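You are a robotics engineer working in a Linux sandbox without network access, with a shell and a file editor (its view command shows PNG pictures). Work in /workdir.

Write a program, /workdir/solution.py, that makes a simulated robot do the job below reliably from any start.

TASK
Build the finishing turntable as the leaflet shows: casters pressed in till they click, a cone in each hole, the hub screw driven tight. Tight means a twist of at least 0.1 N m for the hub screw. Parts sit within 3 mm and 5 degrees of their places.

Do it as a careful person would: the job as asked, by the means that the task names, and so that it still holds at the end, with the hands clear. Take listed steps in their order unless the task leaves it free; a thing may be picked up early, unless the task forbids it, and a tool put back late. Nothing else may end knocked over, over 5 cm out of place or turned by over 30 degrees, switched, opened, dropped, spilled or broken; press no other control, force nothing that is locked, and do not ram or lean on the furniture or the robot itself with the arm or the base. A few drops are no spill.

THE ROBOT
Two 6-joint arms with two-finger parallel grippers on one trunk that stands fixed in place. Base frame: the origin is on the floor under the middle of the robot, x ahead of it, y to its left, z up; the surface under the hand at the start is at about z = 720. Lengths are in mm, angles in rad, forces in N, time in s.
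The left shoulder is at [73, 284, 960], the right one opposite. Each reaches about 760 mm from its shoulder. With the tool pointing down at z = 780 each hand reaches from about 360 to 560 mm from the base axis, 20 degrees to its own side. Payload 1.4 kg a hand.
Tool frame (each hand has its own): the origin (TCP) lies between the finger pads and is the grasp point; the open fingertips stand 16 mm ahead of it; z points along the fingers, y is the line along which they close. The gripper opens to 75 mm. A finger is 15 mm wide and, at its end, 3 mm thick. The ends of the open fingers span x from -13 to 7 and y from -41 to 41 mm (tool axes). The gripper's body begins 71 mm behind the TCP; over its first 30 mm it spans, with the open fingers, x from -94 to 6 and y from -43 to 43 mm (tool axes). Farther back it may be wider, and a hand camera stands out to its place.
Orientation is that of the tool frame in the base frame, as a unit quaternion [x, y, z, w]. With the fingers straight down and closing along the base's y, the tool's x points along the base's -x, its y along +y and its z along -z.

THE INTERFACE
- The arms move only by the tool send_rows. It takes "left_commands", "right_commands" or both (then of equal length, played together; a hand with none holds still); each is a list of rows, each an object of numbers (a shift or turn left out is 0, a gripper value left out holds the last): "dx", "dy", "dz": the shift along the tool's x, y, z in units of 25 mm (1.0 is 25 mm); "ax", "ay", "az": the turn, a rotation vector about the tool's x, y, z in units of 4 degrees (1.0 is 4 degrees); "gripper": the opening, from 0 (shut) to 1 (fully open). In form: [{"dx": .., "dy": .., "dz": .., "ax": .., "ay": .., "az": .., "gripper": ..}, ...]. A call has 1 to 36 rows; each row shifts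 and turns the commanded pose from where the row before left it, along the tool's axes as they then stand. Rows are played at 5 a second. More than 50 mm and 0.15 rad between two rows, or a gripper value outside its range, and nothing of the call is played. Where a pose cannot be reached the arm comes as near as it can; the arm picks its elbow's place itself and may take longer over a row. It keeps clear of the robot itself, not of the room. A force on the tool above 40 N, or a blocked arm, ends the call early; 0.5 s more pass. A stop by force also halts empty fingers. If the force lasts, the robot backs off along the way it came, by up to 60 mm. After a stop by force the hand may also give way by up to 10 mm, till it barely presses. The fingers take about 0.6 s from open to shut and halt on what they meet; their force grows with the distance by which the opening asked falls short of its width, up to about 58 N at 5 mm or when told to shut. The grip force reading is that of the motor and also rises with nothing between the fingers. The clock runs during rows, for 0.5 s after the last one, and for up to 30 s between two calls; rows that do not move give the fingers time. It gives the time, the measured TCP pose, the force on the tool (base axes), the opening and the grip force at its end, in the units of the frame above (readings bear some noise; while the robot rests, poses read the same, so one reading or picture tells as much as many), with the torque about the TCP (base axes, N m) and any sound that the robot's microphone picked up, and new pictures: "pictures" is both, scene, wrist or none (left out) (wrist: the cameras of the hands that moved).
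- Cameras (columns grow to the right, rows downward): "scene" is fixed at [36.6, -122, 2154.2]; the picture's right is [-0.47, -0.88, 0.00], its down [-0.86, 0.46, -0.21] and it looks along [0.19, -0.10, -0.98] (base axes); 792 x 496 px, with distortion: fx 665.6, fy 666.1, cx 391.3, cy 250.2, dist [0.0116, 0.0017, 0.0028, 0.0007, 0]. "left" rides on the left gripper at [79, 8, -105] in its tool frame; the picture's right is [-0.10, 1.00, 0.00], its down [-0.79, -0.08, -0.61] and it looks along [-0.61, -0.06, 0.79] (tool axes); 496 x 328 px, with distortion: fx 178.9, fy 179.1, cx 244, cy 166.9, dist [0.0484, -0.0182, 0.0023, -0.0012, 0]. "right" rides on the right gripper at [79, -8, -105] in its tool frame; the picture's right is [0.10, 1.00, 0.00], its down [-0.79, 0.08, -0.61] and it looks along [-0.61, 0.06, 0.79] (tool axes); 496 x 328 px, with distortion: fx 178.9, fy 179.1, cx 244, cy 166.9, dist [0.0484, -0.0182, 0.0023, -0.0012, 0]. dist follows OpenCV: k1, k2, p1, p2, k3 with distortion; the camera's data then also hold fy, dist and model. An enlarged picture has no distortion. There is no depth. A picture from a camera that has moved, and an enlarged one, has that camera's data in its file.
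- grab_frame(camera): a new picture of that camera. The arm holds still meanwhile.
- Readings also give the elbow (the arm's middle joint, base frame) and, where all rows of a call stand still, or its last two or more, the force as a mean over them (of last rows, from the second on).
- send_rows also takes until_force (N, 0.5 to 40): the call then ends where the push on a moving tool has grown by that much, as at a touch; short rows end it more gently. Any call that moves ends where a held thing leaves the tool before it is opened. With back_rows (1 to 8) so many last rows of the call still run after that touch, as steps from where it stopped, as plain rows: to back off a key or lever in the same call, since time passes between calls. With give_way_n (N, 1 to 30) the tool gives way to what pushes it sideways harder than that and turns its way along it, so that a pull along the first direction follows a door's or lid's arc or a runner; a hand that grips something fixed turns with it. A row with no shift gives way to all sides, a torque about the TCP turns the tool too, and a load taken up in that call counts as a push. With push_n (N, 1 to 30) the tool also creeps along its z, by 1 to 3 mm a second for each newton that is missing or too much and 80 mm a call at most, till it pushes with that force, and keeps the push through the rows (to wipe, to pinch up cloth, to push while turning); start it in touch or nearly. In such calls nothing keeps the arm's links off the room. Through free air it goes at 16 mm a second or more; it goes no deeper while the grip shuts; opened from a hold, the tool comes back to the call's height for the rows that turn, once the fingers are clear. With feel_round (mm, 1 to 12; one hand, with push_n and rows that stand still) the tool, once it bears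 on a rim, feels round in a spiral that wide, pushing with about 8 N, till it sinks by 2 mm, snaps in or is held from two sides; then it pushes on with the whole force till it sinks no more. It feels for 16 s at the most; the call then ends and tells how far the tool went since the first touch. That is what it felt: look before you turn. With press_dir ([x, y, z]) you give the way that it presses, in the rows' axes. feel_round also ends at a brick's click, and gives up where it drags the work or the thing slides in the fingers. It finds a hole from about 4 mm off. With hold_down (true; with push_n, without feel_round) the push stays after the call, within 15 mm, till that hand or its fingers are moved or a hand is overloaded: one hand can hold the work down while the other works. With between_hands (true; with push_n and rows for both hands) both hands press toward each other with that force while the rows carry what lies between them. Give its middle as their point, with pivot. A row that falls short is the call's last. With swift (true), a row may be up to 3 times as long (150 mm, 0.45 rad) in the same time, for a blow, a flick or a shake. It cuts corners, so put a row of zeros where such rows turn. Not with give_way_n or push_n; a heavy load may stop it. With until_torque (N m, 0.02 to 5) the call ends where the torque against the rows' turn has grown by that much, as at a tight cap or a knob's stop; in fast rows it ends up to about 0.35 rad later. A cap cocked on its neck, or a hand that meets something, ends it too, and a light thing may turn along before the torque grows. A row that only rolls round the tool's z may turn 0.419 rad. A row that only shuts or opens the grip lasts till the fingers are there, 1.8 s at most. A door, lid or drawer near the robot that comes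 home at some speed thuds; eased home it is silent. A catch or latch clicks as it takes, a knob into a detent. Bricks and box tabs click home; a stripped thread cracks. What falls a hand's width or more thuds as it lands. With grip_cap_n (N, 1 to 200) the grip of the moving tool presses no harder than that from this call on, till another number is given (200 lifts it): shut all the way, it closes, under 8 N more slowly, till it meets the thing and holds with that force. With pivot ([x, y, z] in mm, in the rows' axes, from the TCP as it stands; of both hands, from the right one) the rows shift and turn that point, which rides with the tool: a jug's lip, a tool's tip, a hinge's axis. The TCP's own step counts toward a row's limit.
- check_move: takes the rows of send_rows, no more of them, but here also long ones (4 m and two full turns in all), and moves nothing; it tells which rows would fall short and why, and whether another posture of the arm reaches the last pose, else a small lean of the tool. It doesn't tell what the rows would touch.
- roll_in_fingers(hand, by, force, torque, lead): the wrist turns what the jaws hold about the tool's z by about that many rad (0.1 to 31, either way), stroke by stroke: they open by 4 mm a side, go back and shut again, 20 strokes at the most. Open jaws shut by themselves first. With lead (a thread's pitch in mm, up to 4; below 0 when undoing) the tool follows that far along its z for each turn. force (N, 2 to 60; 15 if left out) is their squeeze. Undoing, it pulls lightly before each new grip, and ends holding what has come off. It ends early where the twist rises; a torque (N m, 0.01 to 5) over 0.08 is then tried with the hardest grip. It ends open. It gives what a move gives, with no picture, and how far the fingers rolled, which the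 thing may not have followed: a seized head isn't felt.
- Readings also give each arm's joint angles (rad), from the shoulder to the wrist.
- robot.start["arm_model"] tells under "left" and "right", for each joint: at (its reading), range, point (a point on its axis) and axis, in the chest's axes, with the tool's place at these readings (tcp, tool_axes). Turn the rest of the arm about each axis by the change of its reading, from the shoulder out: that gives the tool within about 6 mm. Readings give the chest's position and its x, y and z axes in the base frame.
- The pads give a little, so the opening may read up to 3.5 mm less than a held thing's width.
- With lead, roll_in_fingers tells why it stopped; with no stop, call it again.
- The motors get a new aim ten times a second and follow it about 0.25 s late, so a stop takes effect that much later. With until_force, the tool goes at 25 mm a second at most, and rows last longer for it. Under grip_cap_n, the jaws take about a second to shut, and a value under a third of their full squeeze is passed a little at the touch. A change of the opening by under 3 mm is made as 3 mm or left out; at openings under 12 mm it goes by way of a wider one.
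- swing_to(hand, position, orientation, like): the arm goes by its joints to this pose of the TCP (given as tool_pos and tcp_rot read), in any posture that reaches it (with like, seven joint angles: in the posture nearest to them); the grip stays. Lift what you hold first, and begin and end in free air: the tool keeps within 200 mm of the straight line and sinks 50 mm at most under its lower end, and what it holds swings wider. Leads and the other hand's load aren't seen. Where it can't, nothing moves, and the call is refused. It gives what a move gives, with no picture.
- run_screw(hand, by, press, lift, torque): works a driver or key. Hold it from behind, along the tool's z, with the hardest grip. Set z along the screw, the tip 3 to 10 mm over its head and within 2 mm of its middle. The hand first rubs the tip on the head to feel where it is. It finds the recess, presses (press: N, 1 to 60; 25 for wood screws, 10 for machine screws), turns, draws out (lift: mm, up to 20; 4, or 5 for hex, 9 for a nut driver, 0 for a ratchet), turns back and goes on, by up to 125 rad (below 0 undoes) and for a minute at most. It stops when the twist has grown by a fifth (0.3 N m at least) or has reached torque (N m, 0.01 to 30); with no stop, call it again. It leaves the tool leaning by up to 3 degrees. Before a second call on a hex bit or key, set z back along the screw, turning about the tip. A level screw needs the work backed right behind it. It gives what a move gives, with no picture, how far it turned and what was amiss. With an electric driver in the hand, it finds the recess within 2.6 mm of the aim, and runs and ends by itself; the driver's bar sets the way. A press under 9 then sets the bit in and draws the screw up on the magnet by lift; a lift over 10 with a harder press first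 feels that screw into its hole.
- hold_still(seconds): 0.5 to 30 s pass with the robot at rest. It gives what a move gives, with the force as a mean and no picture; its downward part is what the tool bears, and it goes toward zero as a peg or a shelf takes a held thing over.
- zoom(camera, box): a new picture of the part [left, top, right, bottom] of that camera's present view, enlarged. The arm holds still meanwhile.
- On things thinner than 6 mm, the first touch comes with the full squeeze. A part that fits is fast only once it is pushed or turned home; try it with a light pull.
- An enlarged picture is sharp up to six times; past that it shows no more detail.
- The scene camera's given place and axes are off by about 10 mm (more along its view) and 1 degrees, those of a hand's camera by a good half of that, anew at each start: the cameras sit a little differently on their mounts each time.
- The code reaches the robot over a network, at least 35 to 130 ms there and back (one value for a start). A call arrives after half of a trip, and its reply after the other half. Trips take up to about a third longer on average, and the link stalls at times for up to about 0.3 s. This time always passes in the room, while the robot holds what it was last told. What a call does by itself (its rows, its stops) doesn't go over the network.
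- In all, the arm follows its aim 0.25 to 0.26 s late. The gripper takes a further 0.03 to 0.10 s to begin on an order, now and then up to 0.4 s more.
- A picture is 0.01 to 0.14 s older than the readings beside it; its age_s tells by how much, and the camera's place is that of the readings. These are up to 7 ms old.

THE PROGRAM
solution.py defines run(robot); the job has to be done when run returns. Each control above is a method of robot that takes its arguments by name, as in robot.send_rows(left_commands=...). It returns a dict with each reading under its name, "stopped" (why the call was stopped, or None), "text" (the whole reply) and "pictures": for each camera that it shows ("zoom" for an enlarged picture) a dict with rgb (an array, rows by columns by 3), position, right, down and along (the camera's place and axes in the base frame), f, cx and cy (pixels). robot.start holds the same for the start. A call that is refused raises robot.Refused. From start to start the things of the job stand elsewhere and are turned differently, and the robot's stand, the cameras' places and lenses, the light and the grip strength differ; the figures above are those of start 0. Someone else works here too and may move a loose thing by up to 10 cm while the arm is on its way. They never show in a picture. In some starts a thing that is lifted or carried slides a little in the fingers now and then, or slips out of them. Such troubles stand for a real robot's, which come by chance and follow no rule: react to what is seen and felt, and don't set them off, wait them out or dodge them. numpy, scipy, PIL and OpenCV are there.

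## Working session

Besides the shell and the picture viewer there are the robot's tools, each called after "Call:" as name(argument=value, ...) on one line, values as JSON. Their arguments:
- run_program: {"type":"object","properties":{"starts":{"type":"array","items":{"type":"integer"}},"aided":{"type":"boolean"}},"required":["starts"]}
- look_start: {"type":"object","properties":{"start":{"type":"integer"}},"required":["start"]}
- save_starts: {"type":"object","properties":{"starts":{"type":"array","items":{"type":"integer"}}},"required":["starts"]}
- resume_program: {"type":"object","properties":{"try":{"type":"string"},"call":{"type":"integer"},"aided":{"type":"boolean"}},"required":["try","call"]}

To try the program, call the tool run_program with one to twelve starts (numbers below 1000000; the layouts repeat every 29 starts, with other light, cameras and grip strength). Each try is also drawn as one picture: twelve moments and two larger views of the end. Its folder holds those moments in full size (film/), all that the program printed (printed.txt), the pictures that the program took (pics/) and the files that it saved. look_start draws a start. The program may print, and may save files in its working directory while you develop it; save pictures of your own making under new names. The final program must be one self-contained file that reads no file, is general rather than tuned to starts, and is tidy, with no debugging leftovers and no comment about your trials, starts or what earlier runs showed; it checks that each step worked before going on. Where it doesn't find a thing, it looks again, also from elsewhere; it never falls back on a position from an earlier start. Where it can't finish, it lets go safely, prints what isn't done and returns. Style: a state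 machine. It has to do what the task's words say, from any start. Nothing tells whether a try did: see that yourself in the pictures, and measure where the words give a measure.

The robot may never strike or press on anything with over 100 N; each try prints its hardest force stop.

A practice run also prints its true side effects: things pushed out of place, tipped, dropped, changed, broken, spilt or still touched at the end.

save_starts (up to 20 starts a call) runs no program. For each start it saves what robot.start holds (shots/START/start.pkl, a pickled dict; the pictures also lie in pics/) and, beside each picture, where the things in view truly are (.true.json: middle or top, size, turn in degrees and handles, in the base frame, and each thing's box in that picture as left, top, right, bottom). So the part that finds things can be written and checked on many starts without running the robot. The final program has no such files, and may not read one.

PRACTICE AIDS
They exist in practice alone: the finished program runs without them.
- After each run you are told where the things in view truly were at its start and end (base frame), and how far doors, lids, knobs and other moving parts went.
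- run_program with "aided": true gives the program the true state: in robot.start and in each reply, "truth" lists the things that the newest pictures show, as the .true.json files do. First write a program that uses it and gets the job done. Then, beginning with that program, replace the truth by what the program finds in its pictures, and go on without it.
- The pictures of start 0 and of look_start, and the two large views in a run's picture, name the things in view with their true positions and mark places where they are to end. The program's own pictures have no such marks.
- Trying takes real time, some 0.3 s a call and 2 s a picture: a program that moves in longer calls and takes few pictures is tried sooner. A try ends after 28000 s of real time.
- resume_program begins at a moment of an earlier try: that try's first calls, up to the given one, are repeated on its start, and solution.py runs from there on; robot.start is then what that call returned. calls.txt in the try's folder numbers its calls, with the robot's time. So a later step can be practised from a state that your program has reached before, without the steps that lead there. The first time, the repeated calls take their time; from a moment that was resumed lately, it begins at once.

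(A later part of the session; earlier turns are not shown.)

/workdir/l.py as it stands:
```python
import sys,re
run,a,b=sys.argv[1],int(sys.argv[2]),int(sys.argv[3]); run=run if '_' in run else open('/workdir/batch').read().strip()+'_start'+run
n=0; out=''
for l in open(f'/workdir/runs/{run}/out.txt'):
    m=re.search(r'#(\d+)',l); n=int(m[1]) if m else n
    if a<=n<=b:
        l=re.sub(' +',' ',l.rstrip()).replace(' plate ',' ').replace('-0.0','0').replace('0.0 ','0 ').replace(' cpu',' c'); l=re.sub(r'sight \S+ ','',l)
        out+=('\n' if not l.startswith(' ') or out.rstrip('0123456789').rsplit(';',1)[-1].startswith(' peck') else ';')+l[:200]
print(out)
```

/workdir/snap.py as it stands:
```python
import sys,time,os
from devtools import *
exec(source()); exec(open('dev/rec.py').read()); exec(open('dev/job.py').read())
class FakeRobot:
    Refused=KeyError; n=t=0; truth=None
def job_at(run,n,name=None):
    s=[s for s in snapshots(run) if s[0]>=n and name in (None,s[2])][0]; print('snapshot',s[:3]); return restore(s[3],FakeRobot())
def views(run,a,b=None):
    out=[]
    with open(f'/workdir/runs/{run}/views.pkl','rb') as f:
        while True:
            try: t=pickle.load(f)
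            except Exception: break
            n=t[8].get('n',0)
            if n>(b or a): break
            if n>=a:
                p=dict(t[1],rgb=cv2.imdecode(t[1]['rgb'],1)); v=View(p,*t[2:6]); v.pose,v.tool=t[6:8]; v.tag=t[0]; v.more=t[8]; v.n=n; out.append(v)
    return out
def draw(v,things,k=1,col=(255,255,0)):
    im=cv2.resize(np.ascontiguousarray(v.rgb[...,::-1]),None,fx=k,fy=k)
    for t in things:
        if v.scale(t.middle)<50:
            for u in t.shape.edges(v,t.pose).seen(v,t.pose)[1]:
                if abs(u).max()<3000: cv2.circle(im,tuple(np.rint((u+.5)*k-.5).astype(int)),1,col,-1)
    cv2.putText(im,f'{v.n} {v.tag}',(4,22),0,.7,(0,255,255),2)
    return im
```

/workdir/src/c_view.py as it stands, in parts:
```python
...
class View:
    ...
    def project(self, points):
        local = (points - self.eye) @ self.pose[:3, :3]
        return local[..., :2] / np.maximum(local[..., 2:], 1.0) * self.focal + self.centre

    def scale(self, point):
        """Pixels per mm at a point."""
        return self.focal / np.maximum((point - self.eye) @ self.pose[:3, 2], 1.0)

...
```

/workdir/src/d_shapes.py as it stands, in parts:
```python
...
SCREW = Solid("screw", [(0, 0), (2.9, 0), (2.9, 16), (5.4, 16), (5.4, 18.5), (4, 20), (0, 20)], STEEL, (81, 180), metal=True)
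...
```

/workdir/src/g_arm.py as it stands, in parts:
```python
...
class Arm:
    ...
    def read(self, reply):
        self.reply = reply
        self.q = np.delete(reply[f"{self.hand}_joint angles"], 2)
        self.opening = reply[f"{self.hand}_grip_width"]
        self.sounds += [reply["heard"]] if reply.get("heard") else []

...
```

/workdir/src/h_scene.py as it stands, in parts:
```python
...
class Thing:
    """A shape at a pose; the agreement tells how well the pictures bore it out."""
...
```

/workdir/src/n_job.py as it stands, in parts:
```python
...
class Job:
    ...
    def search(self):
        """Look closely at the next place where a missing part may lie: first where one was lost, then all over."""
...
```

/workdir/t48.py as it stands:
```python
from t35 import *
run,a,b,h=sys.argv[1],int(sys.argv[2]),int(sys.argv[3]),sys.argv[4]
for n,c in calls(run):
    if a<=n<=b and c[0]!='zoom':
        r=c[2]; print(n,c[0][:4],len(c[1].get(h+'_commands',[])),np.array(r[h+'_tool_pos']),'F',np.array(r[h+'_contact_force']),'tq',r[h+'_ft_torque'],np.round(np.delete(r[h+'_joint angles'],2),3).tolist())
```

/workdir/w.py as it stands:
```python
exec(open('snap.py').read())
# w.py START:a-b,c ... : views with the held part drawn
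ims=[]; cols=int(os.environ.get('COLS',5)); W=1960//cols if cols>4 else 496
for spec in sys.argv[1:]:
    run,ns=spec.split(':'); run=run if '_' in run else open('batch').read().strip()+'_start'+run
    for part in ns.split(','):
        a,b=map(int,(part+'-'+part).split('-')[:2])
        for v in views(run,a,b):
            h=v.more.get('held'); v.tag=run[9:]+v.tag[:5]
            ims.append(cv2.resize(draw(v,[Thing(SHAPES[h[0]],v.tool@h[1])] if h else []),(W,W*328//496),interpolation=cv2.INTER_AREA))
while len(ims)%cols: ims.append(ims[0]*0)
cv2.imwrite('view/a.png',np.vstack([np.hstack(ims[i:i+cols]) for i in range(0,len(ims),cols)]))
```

View /workdir/view/a.png

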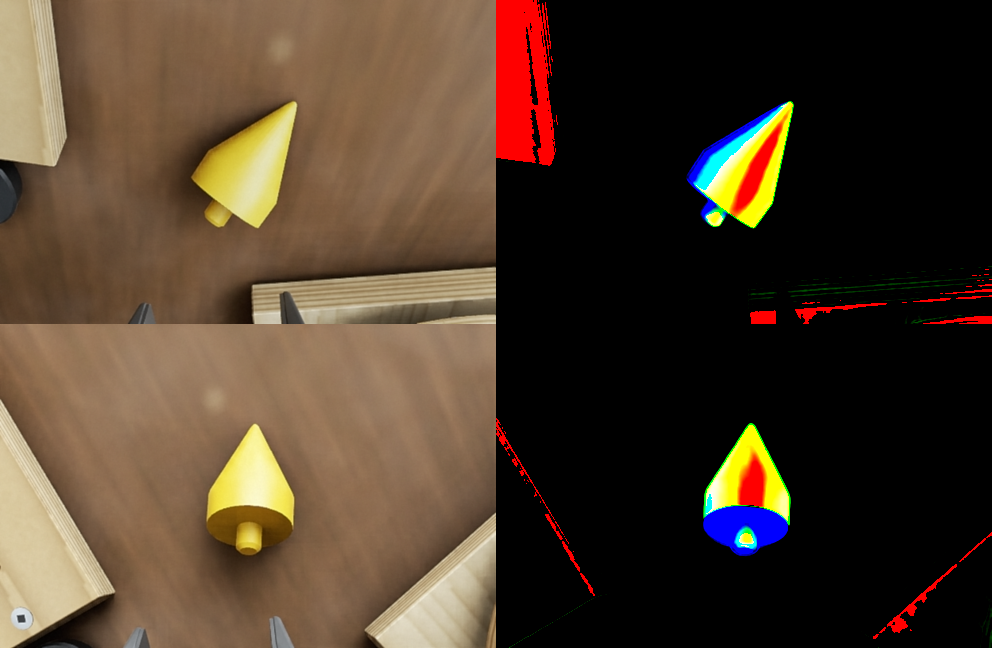

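```bash
cd /workdir; python l.py 20 690 960 | cut -c1-330
```

```text
#691 1235s c233 PLAN washer 2; plan 0s left cost 3.3 seat(534 23 784) t0 slant 20/20 open 48.0
#691 1235s c235 TAKE washer 2; reloc (-0.1 0.6 0.4); reloc (0.1 0.1 -0.5); steer 5 (0.2 0 -4.0) -> (1.0 -0.9 -0.2) J3 2.23; grip 32.0
#703 1254s c236 CARRY washer 2; held 0.87 (-0.8 0 11.3) lean -20.3 0.1 h 7.2 w 32.0; plan 0s left cost 1.2 seat(534 23 784) t0 slant 21/20 open 32.0; platter 0.74 (-0.4 -1.4 0.4 -0.3) #707
#707 1262s c236 INSERT washer 2; held 0.87 (-0.8 0 11.3) lean -20.2 0 h 7.3 w 32.0; platter 0.72 (0.1 1.3 0.7 0.5) #710; steer 5 (2.9 -1.9 0.3) -> (-1.6 0.4 -0.6) tilt 0.3 J3 0.89; peck depth 0.9 #718
 held 0.88 (-0.9 0 11.3) lean -20.2 0.1 h 7.4 w 32.0
 platter 0.74 (-0.2 -0.7 -0.5 -0.9) #720
 touch corr (0 0 0) miss (6.9 5.0)
 platter 0.71 (0.1 0.8 0.6 1.1) #722
 steer 1 (0.4 1.3 1.5) -> (-0.2 0.3 1.5) tilt 0.4 J3 0.89
 peck depth 1.9 #727
 platter 0.72 (-0.1 -0.6 -0.5 -0.7) #729
 steer 1 (-0.7 0.1 0.7) -> (0 -0.1 0.9) tilt 0.4 J3 0.89
 peck depth 3.9 #733
 lowered -0.6 #733
#736 1298s c238 CHECK washer 2
 platter 0.77 (0.4 0.4 0.6 0.5) #739
 platter 0.78 (-0.5 -0.1 -0.8 0.1) #743
 seat True 0.5 mm 0.2 deg 0.80 (534 24 789) T(531 23 788)t0
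#744 1307s c238 CHOOSE screw 1
#744 1307s c238 EXAMINE screw 1
 found 0s screw(292 299 746)t41 a0.81
 found 1s screw(291 300 742)t14 a0.86
#748 1318s c240 PLAN screw 1
 plan 0s left cost 1.9 seat(534 24 784) t0 slant 11/25 open 24.8
#748 1318s c241 TAKE screw 1
 reloc None
TAKE: the screw isn't under the hand
#750 1325s c241 RECOVER screw 1
#755 1331s c241 CHOOSE screw 1
#755 1331s c241 EXAMINE screw 1
 found 0s
#760 1347s c243 PLAN screw 1
 plan 0s None
 plan 1s right cost 67.6 TABLE(357 27 723) t81 slant 34/28 open 35.400000000000006
#760 1347s c247 TAKE screw 1
 reloc None
TAKE: the screw isn't under the hand
#762 1357s c247 RECOVER screw 1
#767 1363s c247 CHOOSE screw 1
#767 1363s c247 EXAMINE screw 1
 found 0s screw(406 -46 726)t81 a0.88
#772 1374s c248 PLAN screw 1
 plan 1s right cost 36.0 TABLE(409 -77 723) t81 slant 14/14 open 24.8
#772 1374s c250 TAKE screw 1
 reloc (-0.9 1.1 -0.2)
 reloc (0.2 0.5 0.3)
 steer 3 (-0.4 -0.8 -5.4) -> (0.4 -0.3 -0.4) J3 1.58
 grip 9.4
#783 1395s c251 CARRY screw 1
 held 0.56 (1.4 0.4 14.8) lean -110.5 -0.8 h 14.1 w 9.4
 plan 1s right cost 40.2 TABLE(409 -77 723) t81 slant 13/30 open 9.4
#785 1403s c252 SET_DOWN screw 1
#790 1412s c252 CHOOSE screw 1
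#790 1412s c252 EXAMINE screw 1
 found 0s screw(404 -69 724)t81 a0.64
#794 1419s c253 PLAN screw 1
 plan 0s left cost 10.8 seat(534 24 784) t0 slant 41/40 open 24.8
#794 1419s c254 TAKE screw 1
 reloc (-0.8 -2.0 1.0)
 reloc (-1.1 0.2 -0.2)
 steer 2 (-0.2 -0.2 -2.8) -> (-0.8 0.1 -0.1) J3 1.90
 grip 9.4
#805 1444s c254 CARRY screw 1
 held 0.61 (2.3 0 12.9) lean 39.0 0 h 17.0 w 9.4
 plan 0s left cost 4.8 seat(534 24 784) t0 slant 41/39 open 9.4
 platter 0.76 (0.3 -1.1 0.3 -2.7) #810
#810 1456s c255 INSERT screw 1
 held 0.67 (2.0 -0.1 12.6) lean 38.5 0 h 16.9 w 9.4
 platter 0.72 (0 0.7 -0.2 1.2) #813
 steer 5 (1.2 0.3 -0.6) -> (1.2 -0.4 0) tilt 0.2 J3 1.03
 peck depth -0.6 #819
 held 0.69 (2.1 0 12.6) lean 38.2 0 h 16.6 w 9.4
 platter 0.72 (0 -1.4 -0.9 -0.5) #821
 touch corr (0 -0.1 -1.3) miss (-8.6 -0.1)
 platter 0.74 (0.1 1.9 0.7 1.7) #823
 steer 5 (0.1 -0.7 -2.6) -> (1.0 -0.5 -3.2) tilt 0.3 J3 0.92
 peck depth 6.7 #832
 lowered 1.1 #832
#835 1486s c256 CHECK screw 1
 platter 0.74 (-0.2 -0.8 0.7 0.1) #838
 platter 0.77 (-0.1 1.4 -0.7 0.7) #842
 seat True 0.9 mm 1.6 deg 0.38 (535 24 795)
#843 1499s c256 CHOOSE 0
#843 1499s c256 FETCH_DRIVER 0
 steer 5 (1.6 0.8 -1.4) -> (-0.6 0.5 -1.0) J3 1.57
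 grip 42.2
#855 1525s c257 SEAT_BIT 0
 platter 0.74 (0.2 0.5 -1.3 -2.0) #861
 pin 0.18
SEAT_BIT: the screw's head isn't to be seen
#862 1546s c258 RECOVER 0
#864 1548s c258 SEAT_BIT 0
 platter 0.74 (0.4 1.5 0.8 -2.2) #871
 pin 0.41
 pin 0.44
 bit 0.56 vs guess (1.2 8.5 6.4) miss (5.7 7.7 35.4) tilt 1.3
 steer 2 (1.4 -0.1 -0.9) -> (-0.2 -0.1 -1.5) tilt 0.3 J3 1.29
 pin 0.44
 pin 0.36
 bit 0.56 vs guess (0.1 -0.6 -1.5) miss (2.3 -0.5 5.6) tilt 0.1
 steer 1 (-1.0 1.3 0.4) -> (-0.1 0 0.4) tilt 0.2 J3 1.29
 pin 0.43
 pin 0.45
 bit 0.53 vs guess (-0.3 -0.7 0.3) miss (1.2 0.2 5.2) tilt 1.1
 pin 0.34
 pin 0.29
SEAT_BIT: the screw's head isn't to be seen
#894 1635s c262 RECOVER 0
#896 1637s c262 SEAT_BIT 0
 platter 0.73 (0.3 0.3 -1.4 -2.8) #903
 pin 0.51
 pin 0.52
 bit 0.62 vs guess (5.4 -2.4 -1.8) miss (6.1 1.5 33.3) tilt 2.4
 steer 4 (-0.1 1.2 -3.1) -> (0 -0.8 -3.3) tilt 0.6 J3 1.28
 pin 0.44
 pin 0.50
 bit 0.56 vs guess (-2.4 -0.5 -0.3) miss (-0.8 2.3 9.0) tilt 0.7
 steer 2 (2.8 -0.9 -3.0) -> (-0.2 -0.1 -2.3) tilt 0.7 J3 1.28
 pin 0.49
 pin 0.38
 bit 0.59 vs guess (0.8 -0.1 1.9) miss (2.6 1.6 10.2) tilt 0.1
 pin 0.30
SEAT_BIT: the screw's head isn't to be seen
#926 1715s c266 RECOVER 0
#928 1718s c266 SEAT_BIT 0
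 platter 0.74 (0.3 0.7 0.2 -2.6) #935
 pin 0.47
 pin 0.46
 bit 0.61 vs guess (1.2 1.7 -0.8) miss (2.0 5.9 34.2) tilt 1.9
 steer 3 (2.5 0 0.5) -> (-0.6 0.3 -1.3) tilt 0.3 J3 1.27
 pin 0.40
 pin 0.52
 bit 0.59 vs guess (-1.3 0.5 0.1) miss (0.2 -0.6 5.6) tilt 0.8
 steer 4 (1.1 1.4 0.4) -> (-0.5 0.5 -0.6) tilt 0.8 J3 1.27
 pin 0.53
 pin 0.43
 bit 0.56 vs guess (-1.7 -0.5 0.1) miss (-0.3 -0.4 5.8) tilt 0.9
 steer 5 (1.6 1.3 0.2) -> (-1.9 -1.0 -1.7) tilt 0.8 J3 1.27
 pin 0.46
 pin 0.49
 bit 0.60 vs guess (1.9 0.9 -1.3) miss (5.4 0.6 5.1) tilt 0.6
 steer 1 (-4.3 0.2 0.9) -> (0.3 0.4 2.9) tilt 1.0 J3 1.27
 pin 0.56
 pin 0.41
 bit 0.60 vs guess (-2.4 -0.3 0.9) miss (-2.9 -0.1 3.6) tilt 1.7
 steer 5 (3.8 0.7 2.3) -> (0.7 -1.7 0.4) tilt 1.1 J3 1.27
 pin 0.49
 pin 0.42
 bit 0.61 vs guess (2.3 -1.7 -0.3) miss (2.6 0.8 4.1) tilt 1.1
 steer 4 (-1.6 -0.2 1.9) -> (-0.8 0.3 2.3) tilt 1.4 J3 1.27
 pin 0.43
 pin 0.37
 bit 0.60 vs guess (-2.0 0.9 0.4) miss (-0.4 1.2 4.1) tilt 1.2
 steer 5 (1.3 -0.6 1.9) -> (-1.4 -1.1 1.3) tilt 0.8 J3 1.28
 pin 0.46
 pin 0.49
 bit 0.61 vs guess (2.3 0.7 0.4) miss (5.3 0.1 4.0) tilt 0.2
 steer 3 (-4.3 0.6 2.0) -> (-0.4 0.5 3.7) tilt 0.6 J3 1.28
 pin 0.44
 pin 0.45
 bit 0.57 vs guess (-1.4 -0.4 -1.4) miss (0.5 -0.2 2.0) tilt 1.2
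 pin 0.48
 pin 0.32
 bit 0.60 vs guess (5.0 -1.4 -1.4) miss (2.5 -3.0 -4.3) tilt 0.7
 steer 5 (-4.1 2.5 1.7) -> (-0.5 0.1 2.5) tilt 0.8 J3 1.29
 pin 0.43
 pin 0.38
 bit 0.60 vs guess (-6.1 1.4 1.9) miss (-5.5 2.9 6.5) tilt 2.1
 steer 1 (0.6 -0.7 -0.7) -> (-0.6 0.4 0.0) tilt 0.2 J3 1.30
 pin 0.35
 pin 0.41
 bit 0.57 vs guess (1.3 -1.5 0.7) miss (1.7 1.8 7.7) tilt 0.5
 pin 0.54
 pin 0.33
 bit 0.54 vs guess (-2.1 3.9 4.0) miss (-6.3 0 2.1) tilt 1.9
 steer 2 (0 -1.0 -0.1) -> (-0.8 0.3 -0.6) tilt 0.1 J3 1.33
 pin 0.37
 pin 0.50
 bit 0.58 vs guess (2.7 -3.6 -4.9) miss (4.3 -1.9 1.9) tilt 0.7
 steer 5 (1.5 0.9 -0.2) -> (0.1 -0.7 -1.3) tilt 0.3 J3 1.30
 pin 0.42
 pin 0.39
 bit 0.58 vs guess (0.5 0 1.5) miss (1.0 4.0 8.7) tilt 0.9
 steer 1 (0.9 -1.9 -2.7) -> (0.1 -0.6 -2.8) tilt 0.8 J3 1.30
 pin 0.40
 pin 0.41
 bit 0.55 vs guess (-0.4 0.7 -1.4) miss (1.8 3.0 7.3) tilt 0.8
 pin 0.51
 pin 0.44
 bit 0.57 vs guess (-0.6 0.6 3.4) miss (-12.9 -5.3 -3.7) tilt 3.1
 steer 0 (0.2 0.7 -3.3) -> (0.2 0.7 -3.3) tilt 0.1 J3 1.31
 pin 0.33
 pin 0.51
 bit 0.58 vs guess (-0.5 -1.1 -2.4) miss (1.7 0.9 4.3) tilt 1.1
 steer 5 (0.2 1.5 1.7) -> (0 -0.1 1.7) tilt 1.2 J3 1.32
 pin 0.45
 pin 0.28
SEAT_BIT: the screw's head isn't to be seen
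```

```bash
cd /workdir; python l.py 18 800 900 | cut -c1-330; tail -8 runs/033_start18/out.txt | cut -c1-300
```

```text
; platter 0.83 (0.1 0.5 -0.7 0.0) #800
#800 1292s c171 INSERT screw 1; held 0.65 (1.4 0.1 12.2) lean 39.8 0 h 18.6 w 9.4; platter 0.80 (0.1 -0.3 1.3 0.9) #803; steer 0 (-0.4 -0.1 -2.8) -> (-0.4 -0.1 -2.8) tilt 0.8 J3 1.05; peck depth -0.8 #804
 held 0.70 (1.4 0.2 12.1) lean 39.4 0 h 18.3 w 9.4
 platter 0.81 (0.3 -0.8 0.9 -1.5) #806
 touch corr (0 -0.3 -2.3) miss (-4.2 -4.3)
 platter 0.81 (-0.1 0.2 -0.3 1.8) #808
 steer 5 (0.4 -0.1 -1.2) -> (0.4 -0.5 -2.1) tilt 0.1 J3 0.97
 peck depth 5.2 #815
 lowered -1.6 #818
#821 1317s c172 CHECK screw 1
 platter 0.69 (-0.2 1.1 -1.0 -0.6) #824
 platter 0.82 (0.1 -0.6 0.2 -0.6) #828
 seat True 1.0 mm 3.6 deg 0.56 (499 -58 793)
#829 1330s c172 CHOOSE 0
#829 1330s c172 FETCH_DRIVER 0
 steer 5 (3.0 0.8 -0.4) -> (1.3 0.4 2.9) J3 1.57
FETCH_DRIVER: the right arm was stopped: stopped in row 1 (right hand): the arm was blocked; the commanded pose is now the measured one
#840 1347s c173 RECOVER 0
#843 1350s c173 SEAT_BIT 0
SEAT_BIT: the right arm was stopped: stopped in row 8 (right hand): the force on the tool passed its limit at 47 N (the readings are from after the stop); the commanded pose is now the measured one
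#844 1352s c173 RECOVER 0
#847 1355s c173 SEAT_BIT 0
SEAT_BIT: the right arm was stopped: stopped in row 7 (right hand): the force on the tool passed its limit at 50 N (the readings are from after the stop); the commanded pose is now the measured one
#848 1357s c173 RECOVER 0
#851 1360s c173 SEAT_BIT 0
SEAT_BIT: the right arm was stopped: stopped in row 7 (right hand): the force on the tool passed its limit at 48 N (the readings are from after the stop); the commanded pose is now the measured one
#852 1362s c173 RECOVER 0
#855 1365s c173 SEAT_BIT 0
SEAT_BIT: the right arm was stopped: stopped in row 7 (right hand): the force on the tool passed its limit at 46 N (the readings are from after the stop); the commanded pose is now the measured one
#856 1367s c173 RECOVER 0
#859 1370s c173 SEAT_BIT 0
SEAT_BIT: the right arm was stopped: stopped in row 7 (right hand): the force on the tool passed its limit at 46 N (the readings are from after the stop); the commanded pose is now the measured one
#860 1372s c173 RECOVER 0
#863 1375s c174 SEAT_BIT 0
#863 1375s c174 GIVE_UP 0
#863 1375s c174 RETURN_DRIVER 0
END t 1375 calls 863 c 174 mem 280
END wall 39 min
END painting cone (485 16 782)t0 (520 -120 782)t0 (553 -4 782)t0 (570 -71 782)t0 (435 -34 782)t0 (453 -101 782)t0
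END ball caster (506 11 743)t0 (500 -117 743)t0 (446 -82 743)t0 (560 -23 743)t0 (557 -87 743)t0 (449 -18 743)t0
END bronze sleeve (503 -53 764)t180
END hub washer (503 -53 788)t0
END hub screw
END turntable platter (503 -52 769)t0
END turntable base (503 -53 753)t0
END []
Traceback (most recent call last):; File "solution.py", line 3082, in run; try: go(robot); ~~^^^^^^^; File "solution.py", line 3206, in go; else: Job(robot).run(); ~~~~~~~~~~~~~~^^; File "solution.py", line 2500, in run; state = self.step(State.GIVE_UP if self.is_spent() and not self.quitting else state); File "solution.py", lin
TypeError: 'NoneType' object is not subscriptable
                ~^^^^^
  File "solution.py", line 2979, in return_driver
    mouth = placed(self.driver_home, [*place(self.driver_home)[:2], TABLE + BLOCK.thickness])
                                       ~~~~~^^^^^^^^^^^^^^^^^^
  File "solution.py", line 47, in place
    return T[..., :3, 3]
           ~^^^^^^^^^^^^
TypeError: 'NoneType' object is not subscriptable
```

```bash
cd /workdir; python t48.py 033_start18 829 846 right | cut -c1-200; cat dev/job.py | head -60; COLS=6 python w.py 20:838-842,861-862,871-894
```

```text
830 send 16 [ 591.5 -254.2  979.3] F [3.4 0.6 0. ] tq [0.0, 0.03, -0.02] [0.105, 0.347, 1.716, 0.072, 1.655, 0.079]
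831 swin 0 [ 591.4 -254.2  979.3] F [3.7 0.7 0.7] tq [0.02, 0.03, -0.04] [0.105, 0.347, 1.717, 0.072, 1.653, 0.079]
833 send 10 [ 642.1 -257.9  939. ] F [-3.2  0.2 -0.5] tq [0.02, 0.06, -0.07] [0.08, 0.569, 1.571, -0.024, 1.609, 0.051]
834 send 3 [ 645.9 -257.6  937.4] F [-2.8 -0.5 -1.1] tq [0.03, 0.01, -0.03] [0.08, 0.579, 1.571, -0.049, 1.609, 0.051]
835 send 3 [ 645.9 -257.3  939.5] F [ 0.6  0.6 -1. ] tq [0.0, -0.03, -0.06] [0.08, 0.576, 1.567, -0.044, 1.609, 0.051]
836 send 3 [ 645.9 -257.4  939.8] F [ 1.6  0.7 -0.9] tq [0.03, -0.06, -0.03] [0.08, 0.576, 1.567, -0.044, 1.609, 0.051]
837 send 3 [ 643.9 -257.2  937.4] F [ 1.2 -0.1 -0.9] tq [-0.01, -0.06, -0.03] [0.079, 0.576, 1.567, -0.03, 1.606, 0.051]
838 send 3 [ 644.  -257.2  938.1] F [ 1.5  0.1 -0.4] tq [0.01, -0.04, -0.04] [0.08, 0.576, 1.567, -0.03, 1.607, 0.051]
839 send 3 [ 644.  -257.1  938.3] F [ 1.5 -0.2 -0.8] tq [0.05, -0.12, -0.02] [0.08, 0.574, 1.567, -0.03, 1.606, 0.051]
840 send 1 [ 643.7 -256.7  937.2] F [ 0.9 -0.4  0. ] tq [-0.04, -0.16, -0.01] [0.08, 0.576, 1.567, -0.031, 1.607, 0.051]
841 send 0 [ 643.6 -256.6  936.8] F [1.8 0.6 0. ] tq [0.01, -0.16, -0.01] [0.08, 0.576, 1.569, -0.031, 1.607, 0.051]
842 swin 0 [ 644.3 -256.9  938.6] F [ 1.3 -0.6 -1.5] tq [-0.01, 0.0, 0.02] [0.08, 0.574, 1.567, -0.031, 1.606, 0.051]
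843 send 2 [ 644.3 -256.9  938.7] F [ 1.8  0.2 -2. ] tq [-0.02, 0.04, 0.0] [0.08, 0.574, 1.567, -0.031, 1.606, 0.051]
844 send 14 [ 637.3 -247.2  940.3] F [ 3.6 -1.8 -3.2] tq [0.12, 0.77, -0.09] [0.14, 0.553, 1.607, -0.061, 1.775, 0.122]
845 send 0 [ 638.  -247.1  940. ] F [ 1.5 -2.3 -3.6] tq [0.03, 0.49, -0.09] [0.14, 0.557, 1.6, -0.054, 1.773, 0.12]
846 swin 0 [ 638.7 -248.3  942. ] F [ 5.5  0.9 -2.5] tq [0.02, 0.71, -0.04] [0.14, 0.555, 1.599, -0.056, 1.777, 0.12]
# ---- dev wrapper for the whole job
import zlib as _zl, io as _io, os as _os, resource as _res
NAMES={'painting cone':CONE,'ball caster':CASTER,'bronze sleeve':SLEEVE,'hub washer':WASHER,'hub screw':SCREW,'turntable platter':PLATTER,'turntable base':BASE}
SHAPES={s.name:s for s in (BASE,PLATTER,PLATTER_RIM,CASTER_TRAY,CONE_TRAY,HUB_TRAY,BLOCK,DRIVER,HEAD,*KIT)}
_G=globals()
class _P(_pk.Pickler):
    def persistent_id(s,o):
        if o is s.job.robot: return ('robot',)
        if o is s.job.scene.ground: return ('ground',)
        if isinstance(o,(Plate,Solid,Driver)): return ('shape',o.name)
        if isinstance(o,type) and _G.get(o.__name__) is o: return ('class',o.__name__)
        if isinstance(o,np.ndarray) and o.dtype==np.uint8 and o.ndim==3: return ('zeros',o.shape)
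class _U(_pk.Unpickler):
    def persistent_load(s,p):
        return {'robot':lambda:s.robot,'ground':lambda:np.zeros(FINE.shape,np.float32),'shape':lambda:SHAPES[p[1]],'class':lambda:_G[p[1]],'zeros':lambda:np.zeros(p[1],np.uint8)}[p[0]]()
def snapshot(job,state):
    b=_io.BytesIO(); p=_P(b); p.job=job; p.dump(job)
    with open('states.pkl','ab') as f: _pk.dump((job.robot.n,job.robot.t,state.name,_zl.compress(b.getvalue())),f)
def snapshots(run):
    with open(f'/workdir/runs/{run}/states.pkl','rb') as f:
        while True:
            try: yield _pk.load(f)
            except Exception: return
def restore(blob,robot):
    u=_U(_io.BytesIO(_zl.decompress(blob))); u.robot=robot; job=u.load(); job.scene.lay_ground()
    class R: start=_pk.load(open('/workdir/runs/014_start0/log.pkl','rb'))[2]
    fresh=Job(R)
    for a,b in [(job,fresh),(job.cell,fresh.cell),(job.scene,fresh.scene),*zip(job.cell.arms.values(),fresh.cell.arms.values())]:
        for k,v in vars(b).items():
            if k not in vars(a) and k not in ('steps','filled','cones'): setattr(a,k,v)
    return job
def f1(x): return '('+' '.join('%.1f'%v for v in np.ravel(x))+')'
def f0(x): return '('+' '.join('%.0f'%v for v in np.ravel(x))+')'
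def true_near(robot,shape,p):
    ts=[t for t in robot.truth or [] if NAMES.get(t['name']) is shape]
    if not ts: return ''
    t=min(ts,key=lambda t:length(np.array(t['centre'])-p)); return f"T{f0(t['centre'])}t{t['tilt']}"
def around(cls,name,after):
    f=getattr(cls,name) if not isinstance(cls,dict) else cls[name]
    def g(*a,**k):
        t0=_time.process_time(); r=f(*a,**k); after(r,_time.process_time()-t0,*a,**k); return r
    if isinstance(cls,dict): cls[name]=g
    else: setattr(cls,name,g)
def say(*a): print('   ',*a)
def instrument(robot):
    S={'state':''}
    def kept(v,dt,a,*b,**k): keep(S['state'],v,n=robot.n,held=a.held and (a.held.shape.name,a.held.pose))
    around(Arm,'picture',kept)
    around(Hand,'peck',lambda r,dt,a,rim:say('peck depth %.1f'%r,'#%d'%robot.n))
    steer=Arm.steer
    def st2(a,target,point,tol,*b):
        n=robot.n; m0=target-place(a.pose@shift(*point)); steer(a,target,point,tol,*b); m=target-place(a.pose@shift(*point)); w=a.sinking(point)[0]
        if np.max(tol)>3: m,m0=[np.r_[(x+w*x[2])[:2],x[2]] for x in (m,m0)]
        say('steer',robot.n-n,f1(m0),'->',f1(m),'tilt %.1f'%tilt_of(a.pose@a.held.pose) if a.held else '','J3 %.2f'%a.q[2])
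    Arm.steer=st2
    touch=Hand.touch_at
    def tch(a,h):
        b=a.foot; touch(a,h); m=a.foot-place(S['job'].move.seat.mouth); say('touch corr',f1(a.foot-b),'miss',f1(m[:2]))
    Hand.touch_at=tch
    around(Cell,'relate_platter',lambda r,dt,c,a,h:say('touch platter miss',f1(a.foot-place(S['job'].move.seat.mouth))))
```

View /workdir/view/a.png

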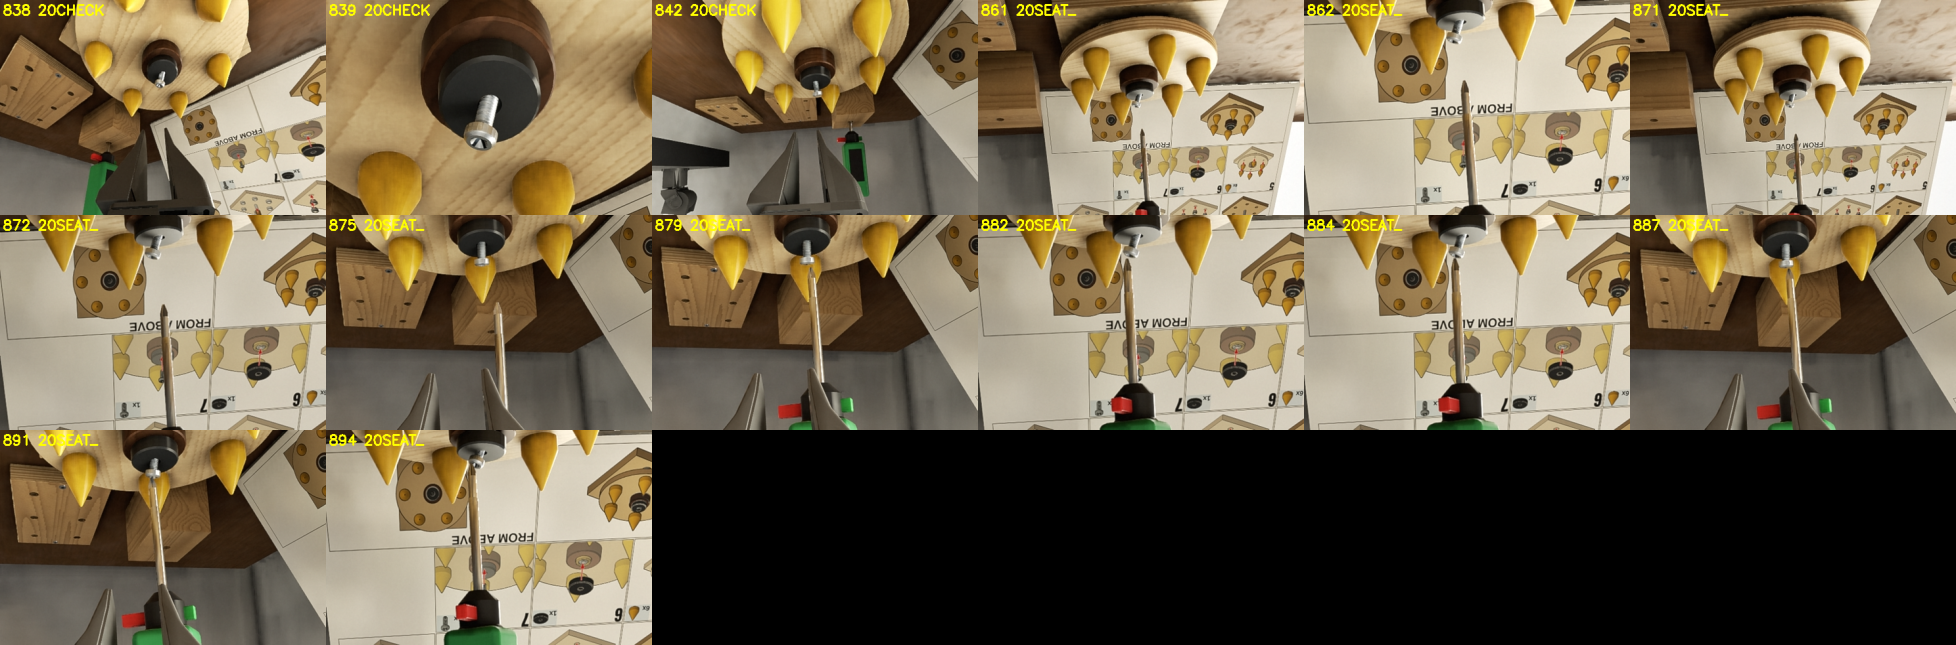

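```bash
cd /workdir; grep END runs/033_start20/out.txt; python l.py 20 960 1168 | cut -c1-100 | tail -70; cat > t63.py <<'E'
exec(open('snap.py').read())
from t35 import calls
run=sys.argv[1]
job=job_at(run,int(sys.argv[2]))
ims=[]
for n in map(int,sys.argv[3].split(',')):
  for v in views(run,n,n):
    p=job.screw.middle; uv=v.project(p); s=v.scale(p); r=int(26*s)
    im=draw(v,[Thing(SCREW,job.screw.pose)] if os.environ.get('D') else [],1)
    im=cv2.copyMakeBorder(im,r,r,r,r,0); c=np.clip(uv.astype(int),0,v.size)+r
    im=cv2.resize(im[c[1]-r:c[1]+r,c[0]-r:c[0]+r],(380,380),interpolation=cv2.INTER_CUBIC); cv2.putText(im,str(n),(4,22),0,.7,(0,255,255),2); ims.append(im)
while len(ims)%5: ims.append(ims[0]*0)
cv2.imwrite('view/a.png',np.vstack([np.hstack(ims[i:i+5]) for i in range(0,len(ims),5)]))
E
python t63.py 033_start20 843 839,843,862,872,875,879,882,891,894,926
```

```text
END t 2276 calls 1168 cpu 294 mem 280
END wall 62 min
END painting cone (462 37 782)t0 (483 -29 782)t0 (578 74 782)t0 (599 8 782)t0 (553 -44 782)t0 (510 89 782)t0
END ball caster (536 -41 743)t0 (479 -14 743)t0 (589 -5 743)t0 (584 59 743)t0 (473 50 743)t0 (526 86 743)t0
END bronze sleeve (531 22 764)t1
END hub washer (531 21 789)t5
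END hub screw 
END turntable platter (531 22 769)t0
END turntable base (531 22 753)t0
END []

#1080 2068s c284 RECOVER 0
#1082 2071s c284 SEAT_BIT 0; platter 0.73 (0.4 1.4 0.3 -2.7) #1089; pin 0.48; pin 0.38; bit 0.66 vs 
SEAT_BIT: the screw's head isn't to be seen
#1165 2265s c294 RECOVER 0
#1167 2268s c294 SEAT_BIT 0
#1168 2276s c294 GIVE_UP 0
STOPPED age 62
END t 2276 calls 1168 c 294 mem 280
END wall 62 min
END painting cone (462 37 782)t0 (483 -29 782)t0 (578 74 782)t0 (599 8 782)t0 (553 -44 782)t0 (510 8
END ball caster (536 -41 743)t0 (479 -14 743)t0 (589 -5 743)t0 (584 59 743)t0 (473 50 743)t0 (526 86
END bronze sleeve (531 22 764)t1
END hub washer (531 21 789)t5
END hub screw
END turntable platter (531 22 769)t0
END turntable base (531 22 753)t0
END []
snapshot (843, 1499.0, 'CHOOSE')
```

View /workdir/view/a.png

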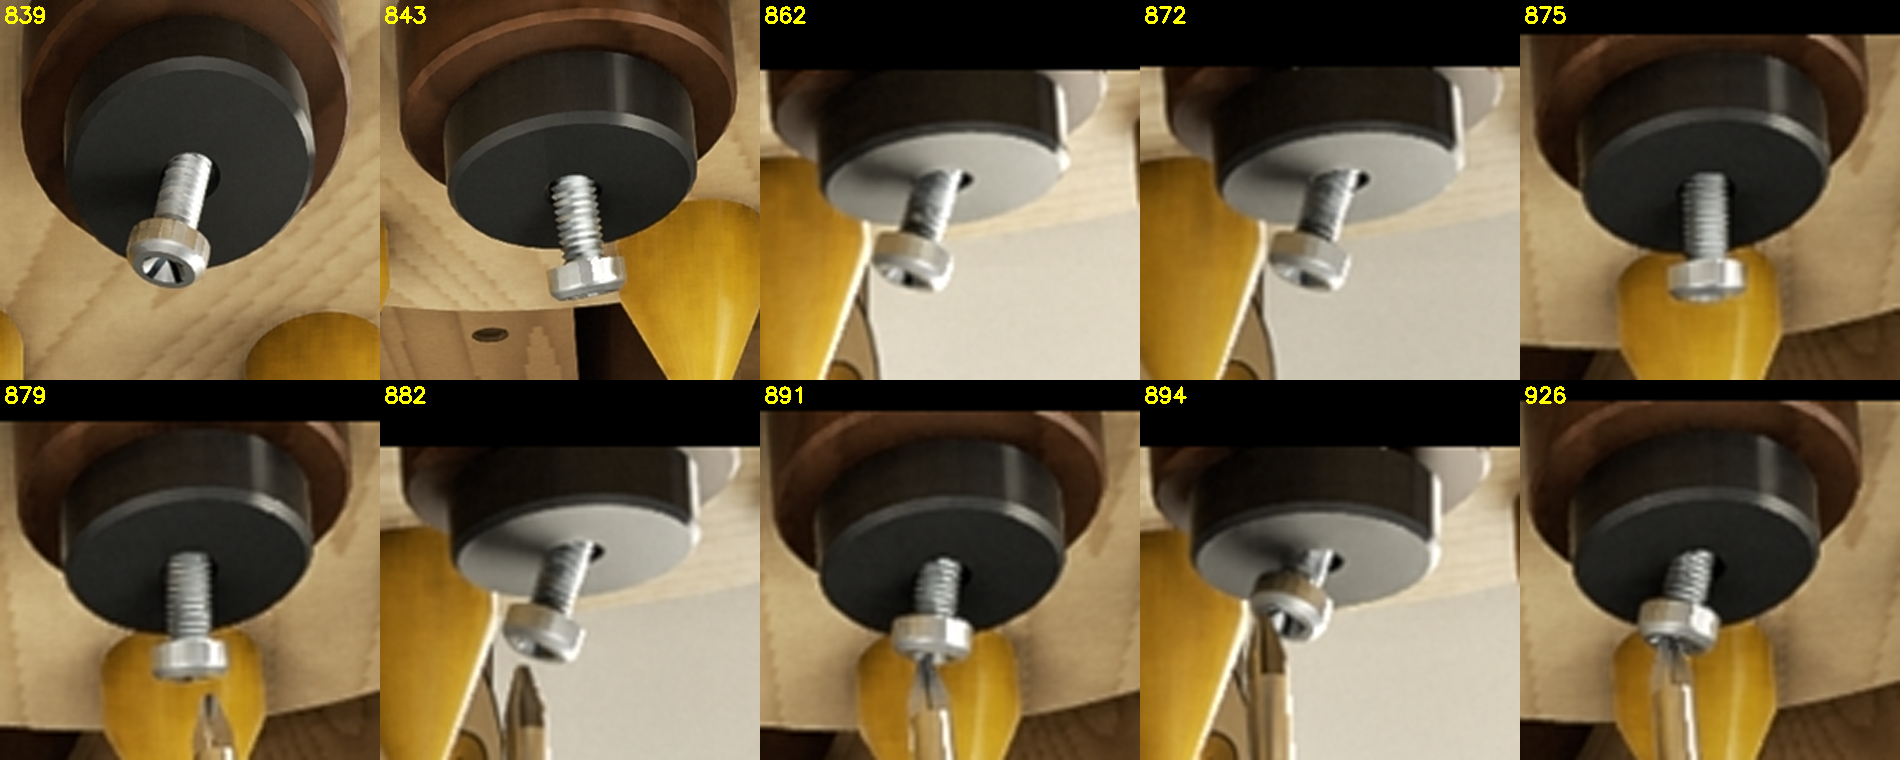

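```bash
cd /workdir; ls runs | sed 's/_.*//' | uniq | tr '\n' ' '; cat > t64.py <<'E'
import glob,re,sys
for d in sorted(glob.glob('runs/03[0-9]_start*')):
    L=open(d+'/out.txt').read().split('\n'); on=False; s=''
    for l in L:
        if l.startswith('#'):
            on=bool(re.search(r'(INSERT|CHECK) '+sys.argv[1],l))
            if on and 'INSERT' in l: s+=' | '+l.split()[0]
            elif on: s+=' CH'+l.split()[0]
        elif on:
            m=re.search(r'peck depth (\S+)',l)
            if m: s+=' p'+m[1]
            m=re.search(r'lowered (\S+)',l)
            if m: s+=' L'+m[1]
            m=re.search(r'touch corr \((.*?)\)',l)
            if m: s+=' (c%s)'%m[1].split()[2]
            m=re.search(r'seat (\w+) (\S+) mm (\S+) deg (\S+)',l)
            if m: s+=' %s %s %s° %s'%(m[1][0],m[2],m[3],m[4])
            if 'seat None' in l or 'seat False' in l and not m: s+=' None'
    if s: print(d[5:].replace('_start',':'),s)
E
python t64.py screw
```

```text
002 004 005 006 007 008 009 010 011 012 013 014 015 016 017 018 019 020 021 022 023 024 025 026 027 028 029 030 031 032 033 m013 m014 m029 030:11  | #985 p7.1 CH#998 T 0.5 1.0° 0.69
030:6  | #852 p6.0 CH#865 T 2.5 0.9° 0.38
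031:12  | #1141 p-1.0 (c-0.7) p-0.9 (c-0.4) p0.3 (c-0.3) p0.5 (c-0.1) p-0.4 (c-0.2) p0.0 (c-0.1) p0.5 (c-0.1) p-0.6 (c-0.0) | #1221 p0.9 (c-0.2) | #1236 p0.1 (c-0.1) p-0.4 (c-0.1) p-0.2 (c-0.1) p0.4 (c-0.1) p-0.3 (c-0.1) p0.2 (c-0.1) p-0.6 (c-0.1) p0.9 (c-0.0) | #1356 p0.0 (c-1.3) p1.0 p0.6 (c0.7) p-0.5 (c-0.9) p0.6 (c0.5) p0.0 (c0.4) p-0.1 (c-0.1) p0.5 (c0.4) | #1433 p0.5 (c-0.4) p0.2 (c-0.1) p0.1 (c0.2) p-0.3 (c-0.1) p6.6 L-0.3 CH#1486 T 1.3 2.1° 0.56
031:15  | #754 p-3.5 (c-3.6) p6.0 L0.6 CH#780 T 0.9 1.2° 0.65
031:17  | #812 p5.1 L5.9 p5.7 L0.2 CH#840 T 0.5 1.2° 0.63
031:22  | #959 p0.7 (c-0.1) p5.8 L1.0 CH#981 T 0.6 0.3° 0.67
031:3  | #830 p3.9 (c2.3) p5.6 L3.4 p6.0 L4.3 p5.7 L4.9 p5.5 L3.7 p-0.1 (c0.6) p5.8 L5.3 p5.8 L5.2 | #953 p-0.4 (c-0.7) p-0.5 (c-0.8) p7.2 L6.2 p0.2 (c0.5) p-0.2 (c-0.9) p0.6 (c0.9) p5.3 L2.5 p-0.2 (c0.2) | #1045 p-0.4 (c-0.7) p0.8 (c0.5) p-0.5 (c-0.3) p6.4 L4.6 p5.8 L2.0 CH#1097 T 0.8 2.7° 0.67
031:4  | #1179 p-2.2 (c-2.6) p0.6 (c-0.4) p5.8 L1.6 CH#1214 T 0.8 0.8° 0.66
033:1  | #978 p-1.4 (c-1.4) p0.2 (c-0.2) p1.0 (c0.7) p-0.2 (c-0.0) p5.2 L1.6 CH#1027 T 1.3 2.8° 0.62
033:14  | #849 p-1.2 (c-2.1) p8.0 L-0.7 CH#868 F 0.7 0.7° 0.12 | #953 p2.7 (c0.5) p0.2 (c1.7) p-1.3 (c-1.6) p2.8 L8.0 (c1.6) p4.0 L8.7 (c0.2) p2.4 L9.8 (c0.1) p2.6 L9.4 (c-0.1) p2.7 L7.4 | #1101 p-1.5 (c-2.1) p1.0 p6.4 L1.8 CH#1134 CH#1140 T 0.7 0.9° 0.64
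033:16  | #929 p-2.6 (c-2.7) p6.6 L1.3 CH#949 CH#958 T 0.4 1.3° 0.64
033:18  | #800 p-0.8 (c-2.3) p5.2 L-1.6 CH#821 T 1.0 3.6° 0.56
033:20  | #810 p-0.6 (c-1.3) p6.7 L1.1 CH#835 T 0.9 1.6° 0.38
033:23  | #718 p-1.1 (c-1.9) p7.5 L0.3 CH#742 T 1.0 0.4° 0.60
033:24  | #818 p-0.1 (c-0.3) p5.2 L1.1 CH#840 T 0.7 1.0° 0.65
033:26  | #913 p-5.8 (c-4.8) p0.0 (c-0.8) p6.6 L1.6 CH#948 F 1.3 1.7° 0.28
033:27  | #805 p0.4 (c-0.1) p5.9 L0.9 CH#829 T 0.8 1.1° 0.63
033:28  | #891 p3.1 (c2.8) p6.0 L1.8 CH#911 T 1.0 0.4° 0.67
033:4  | #759 p4.8 p5.6 L-0.1 CH#785 CH#796 T 1.3 0.6° 0.68
```

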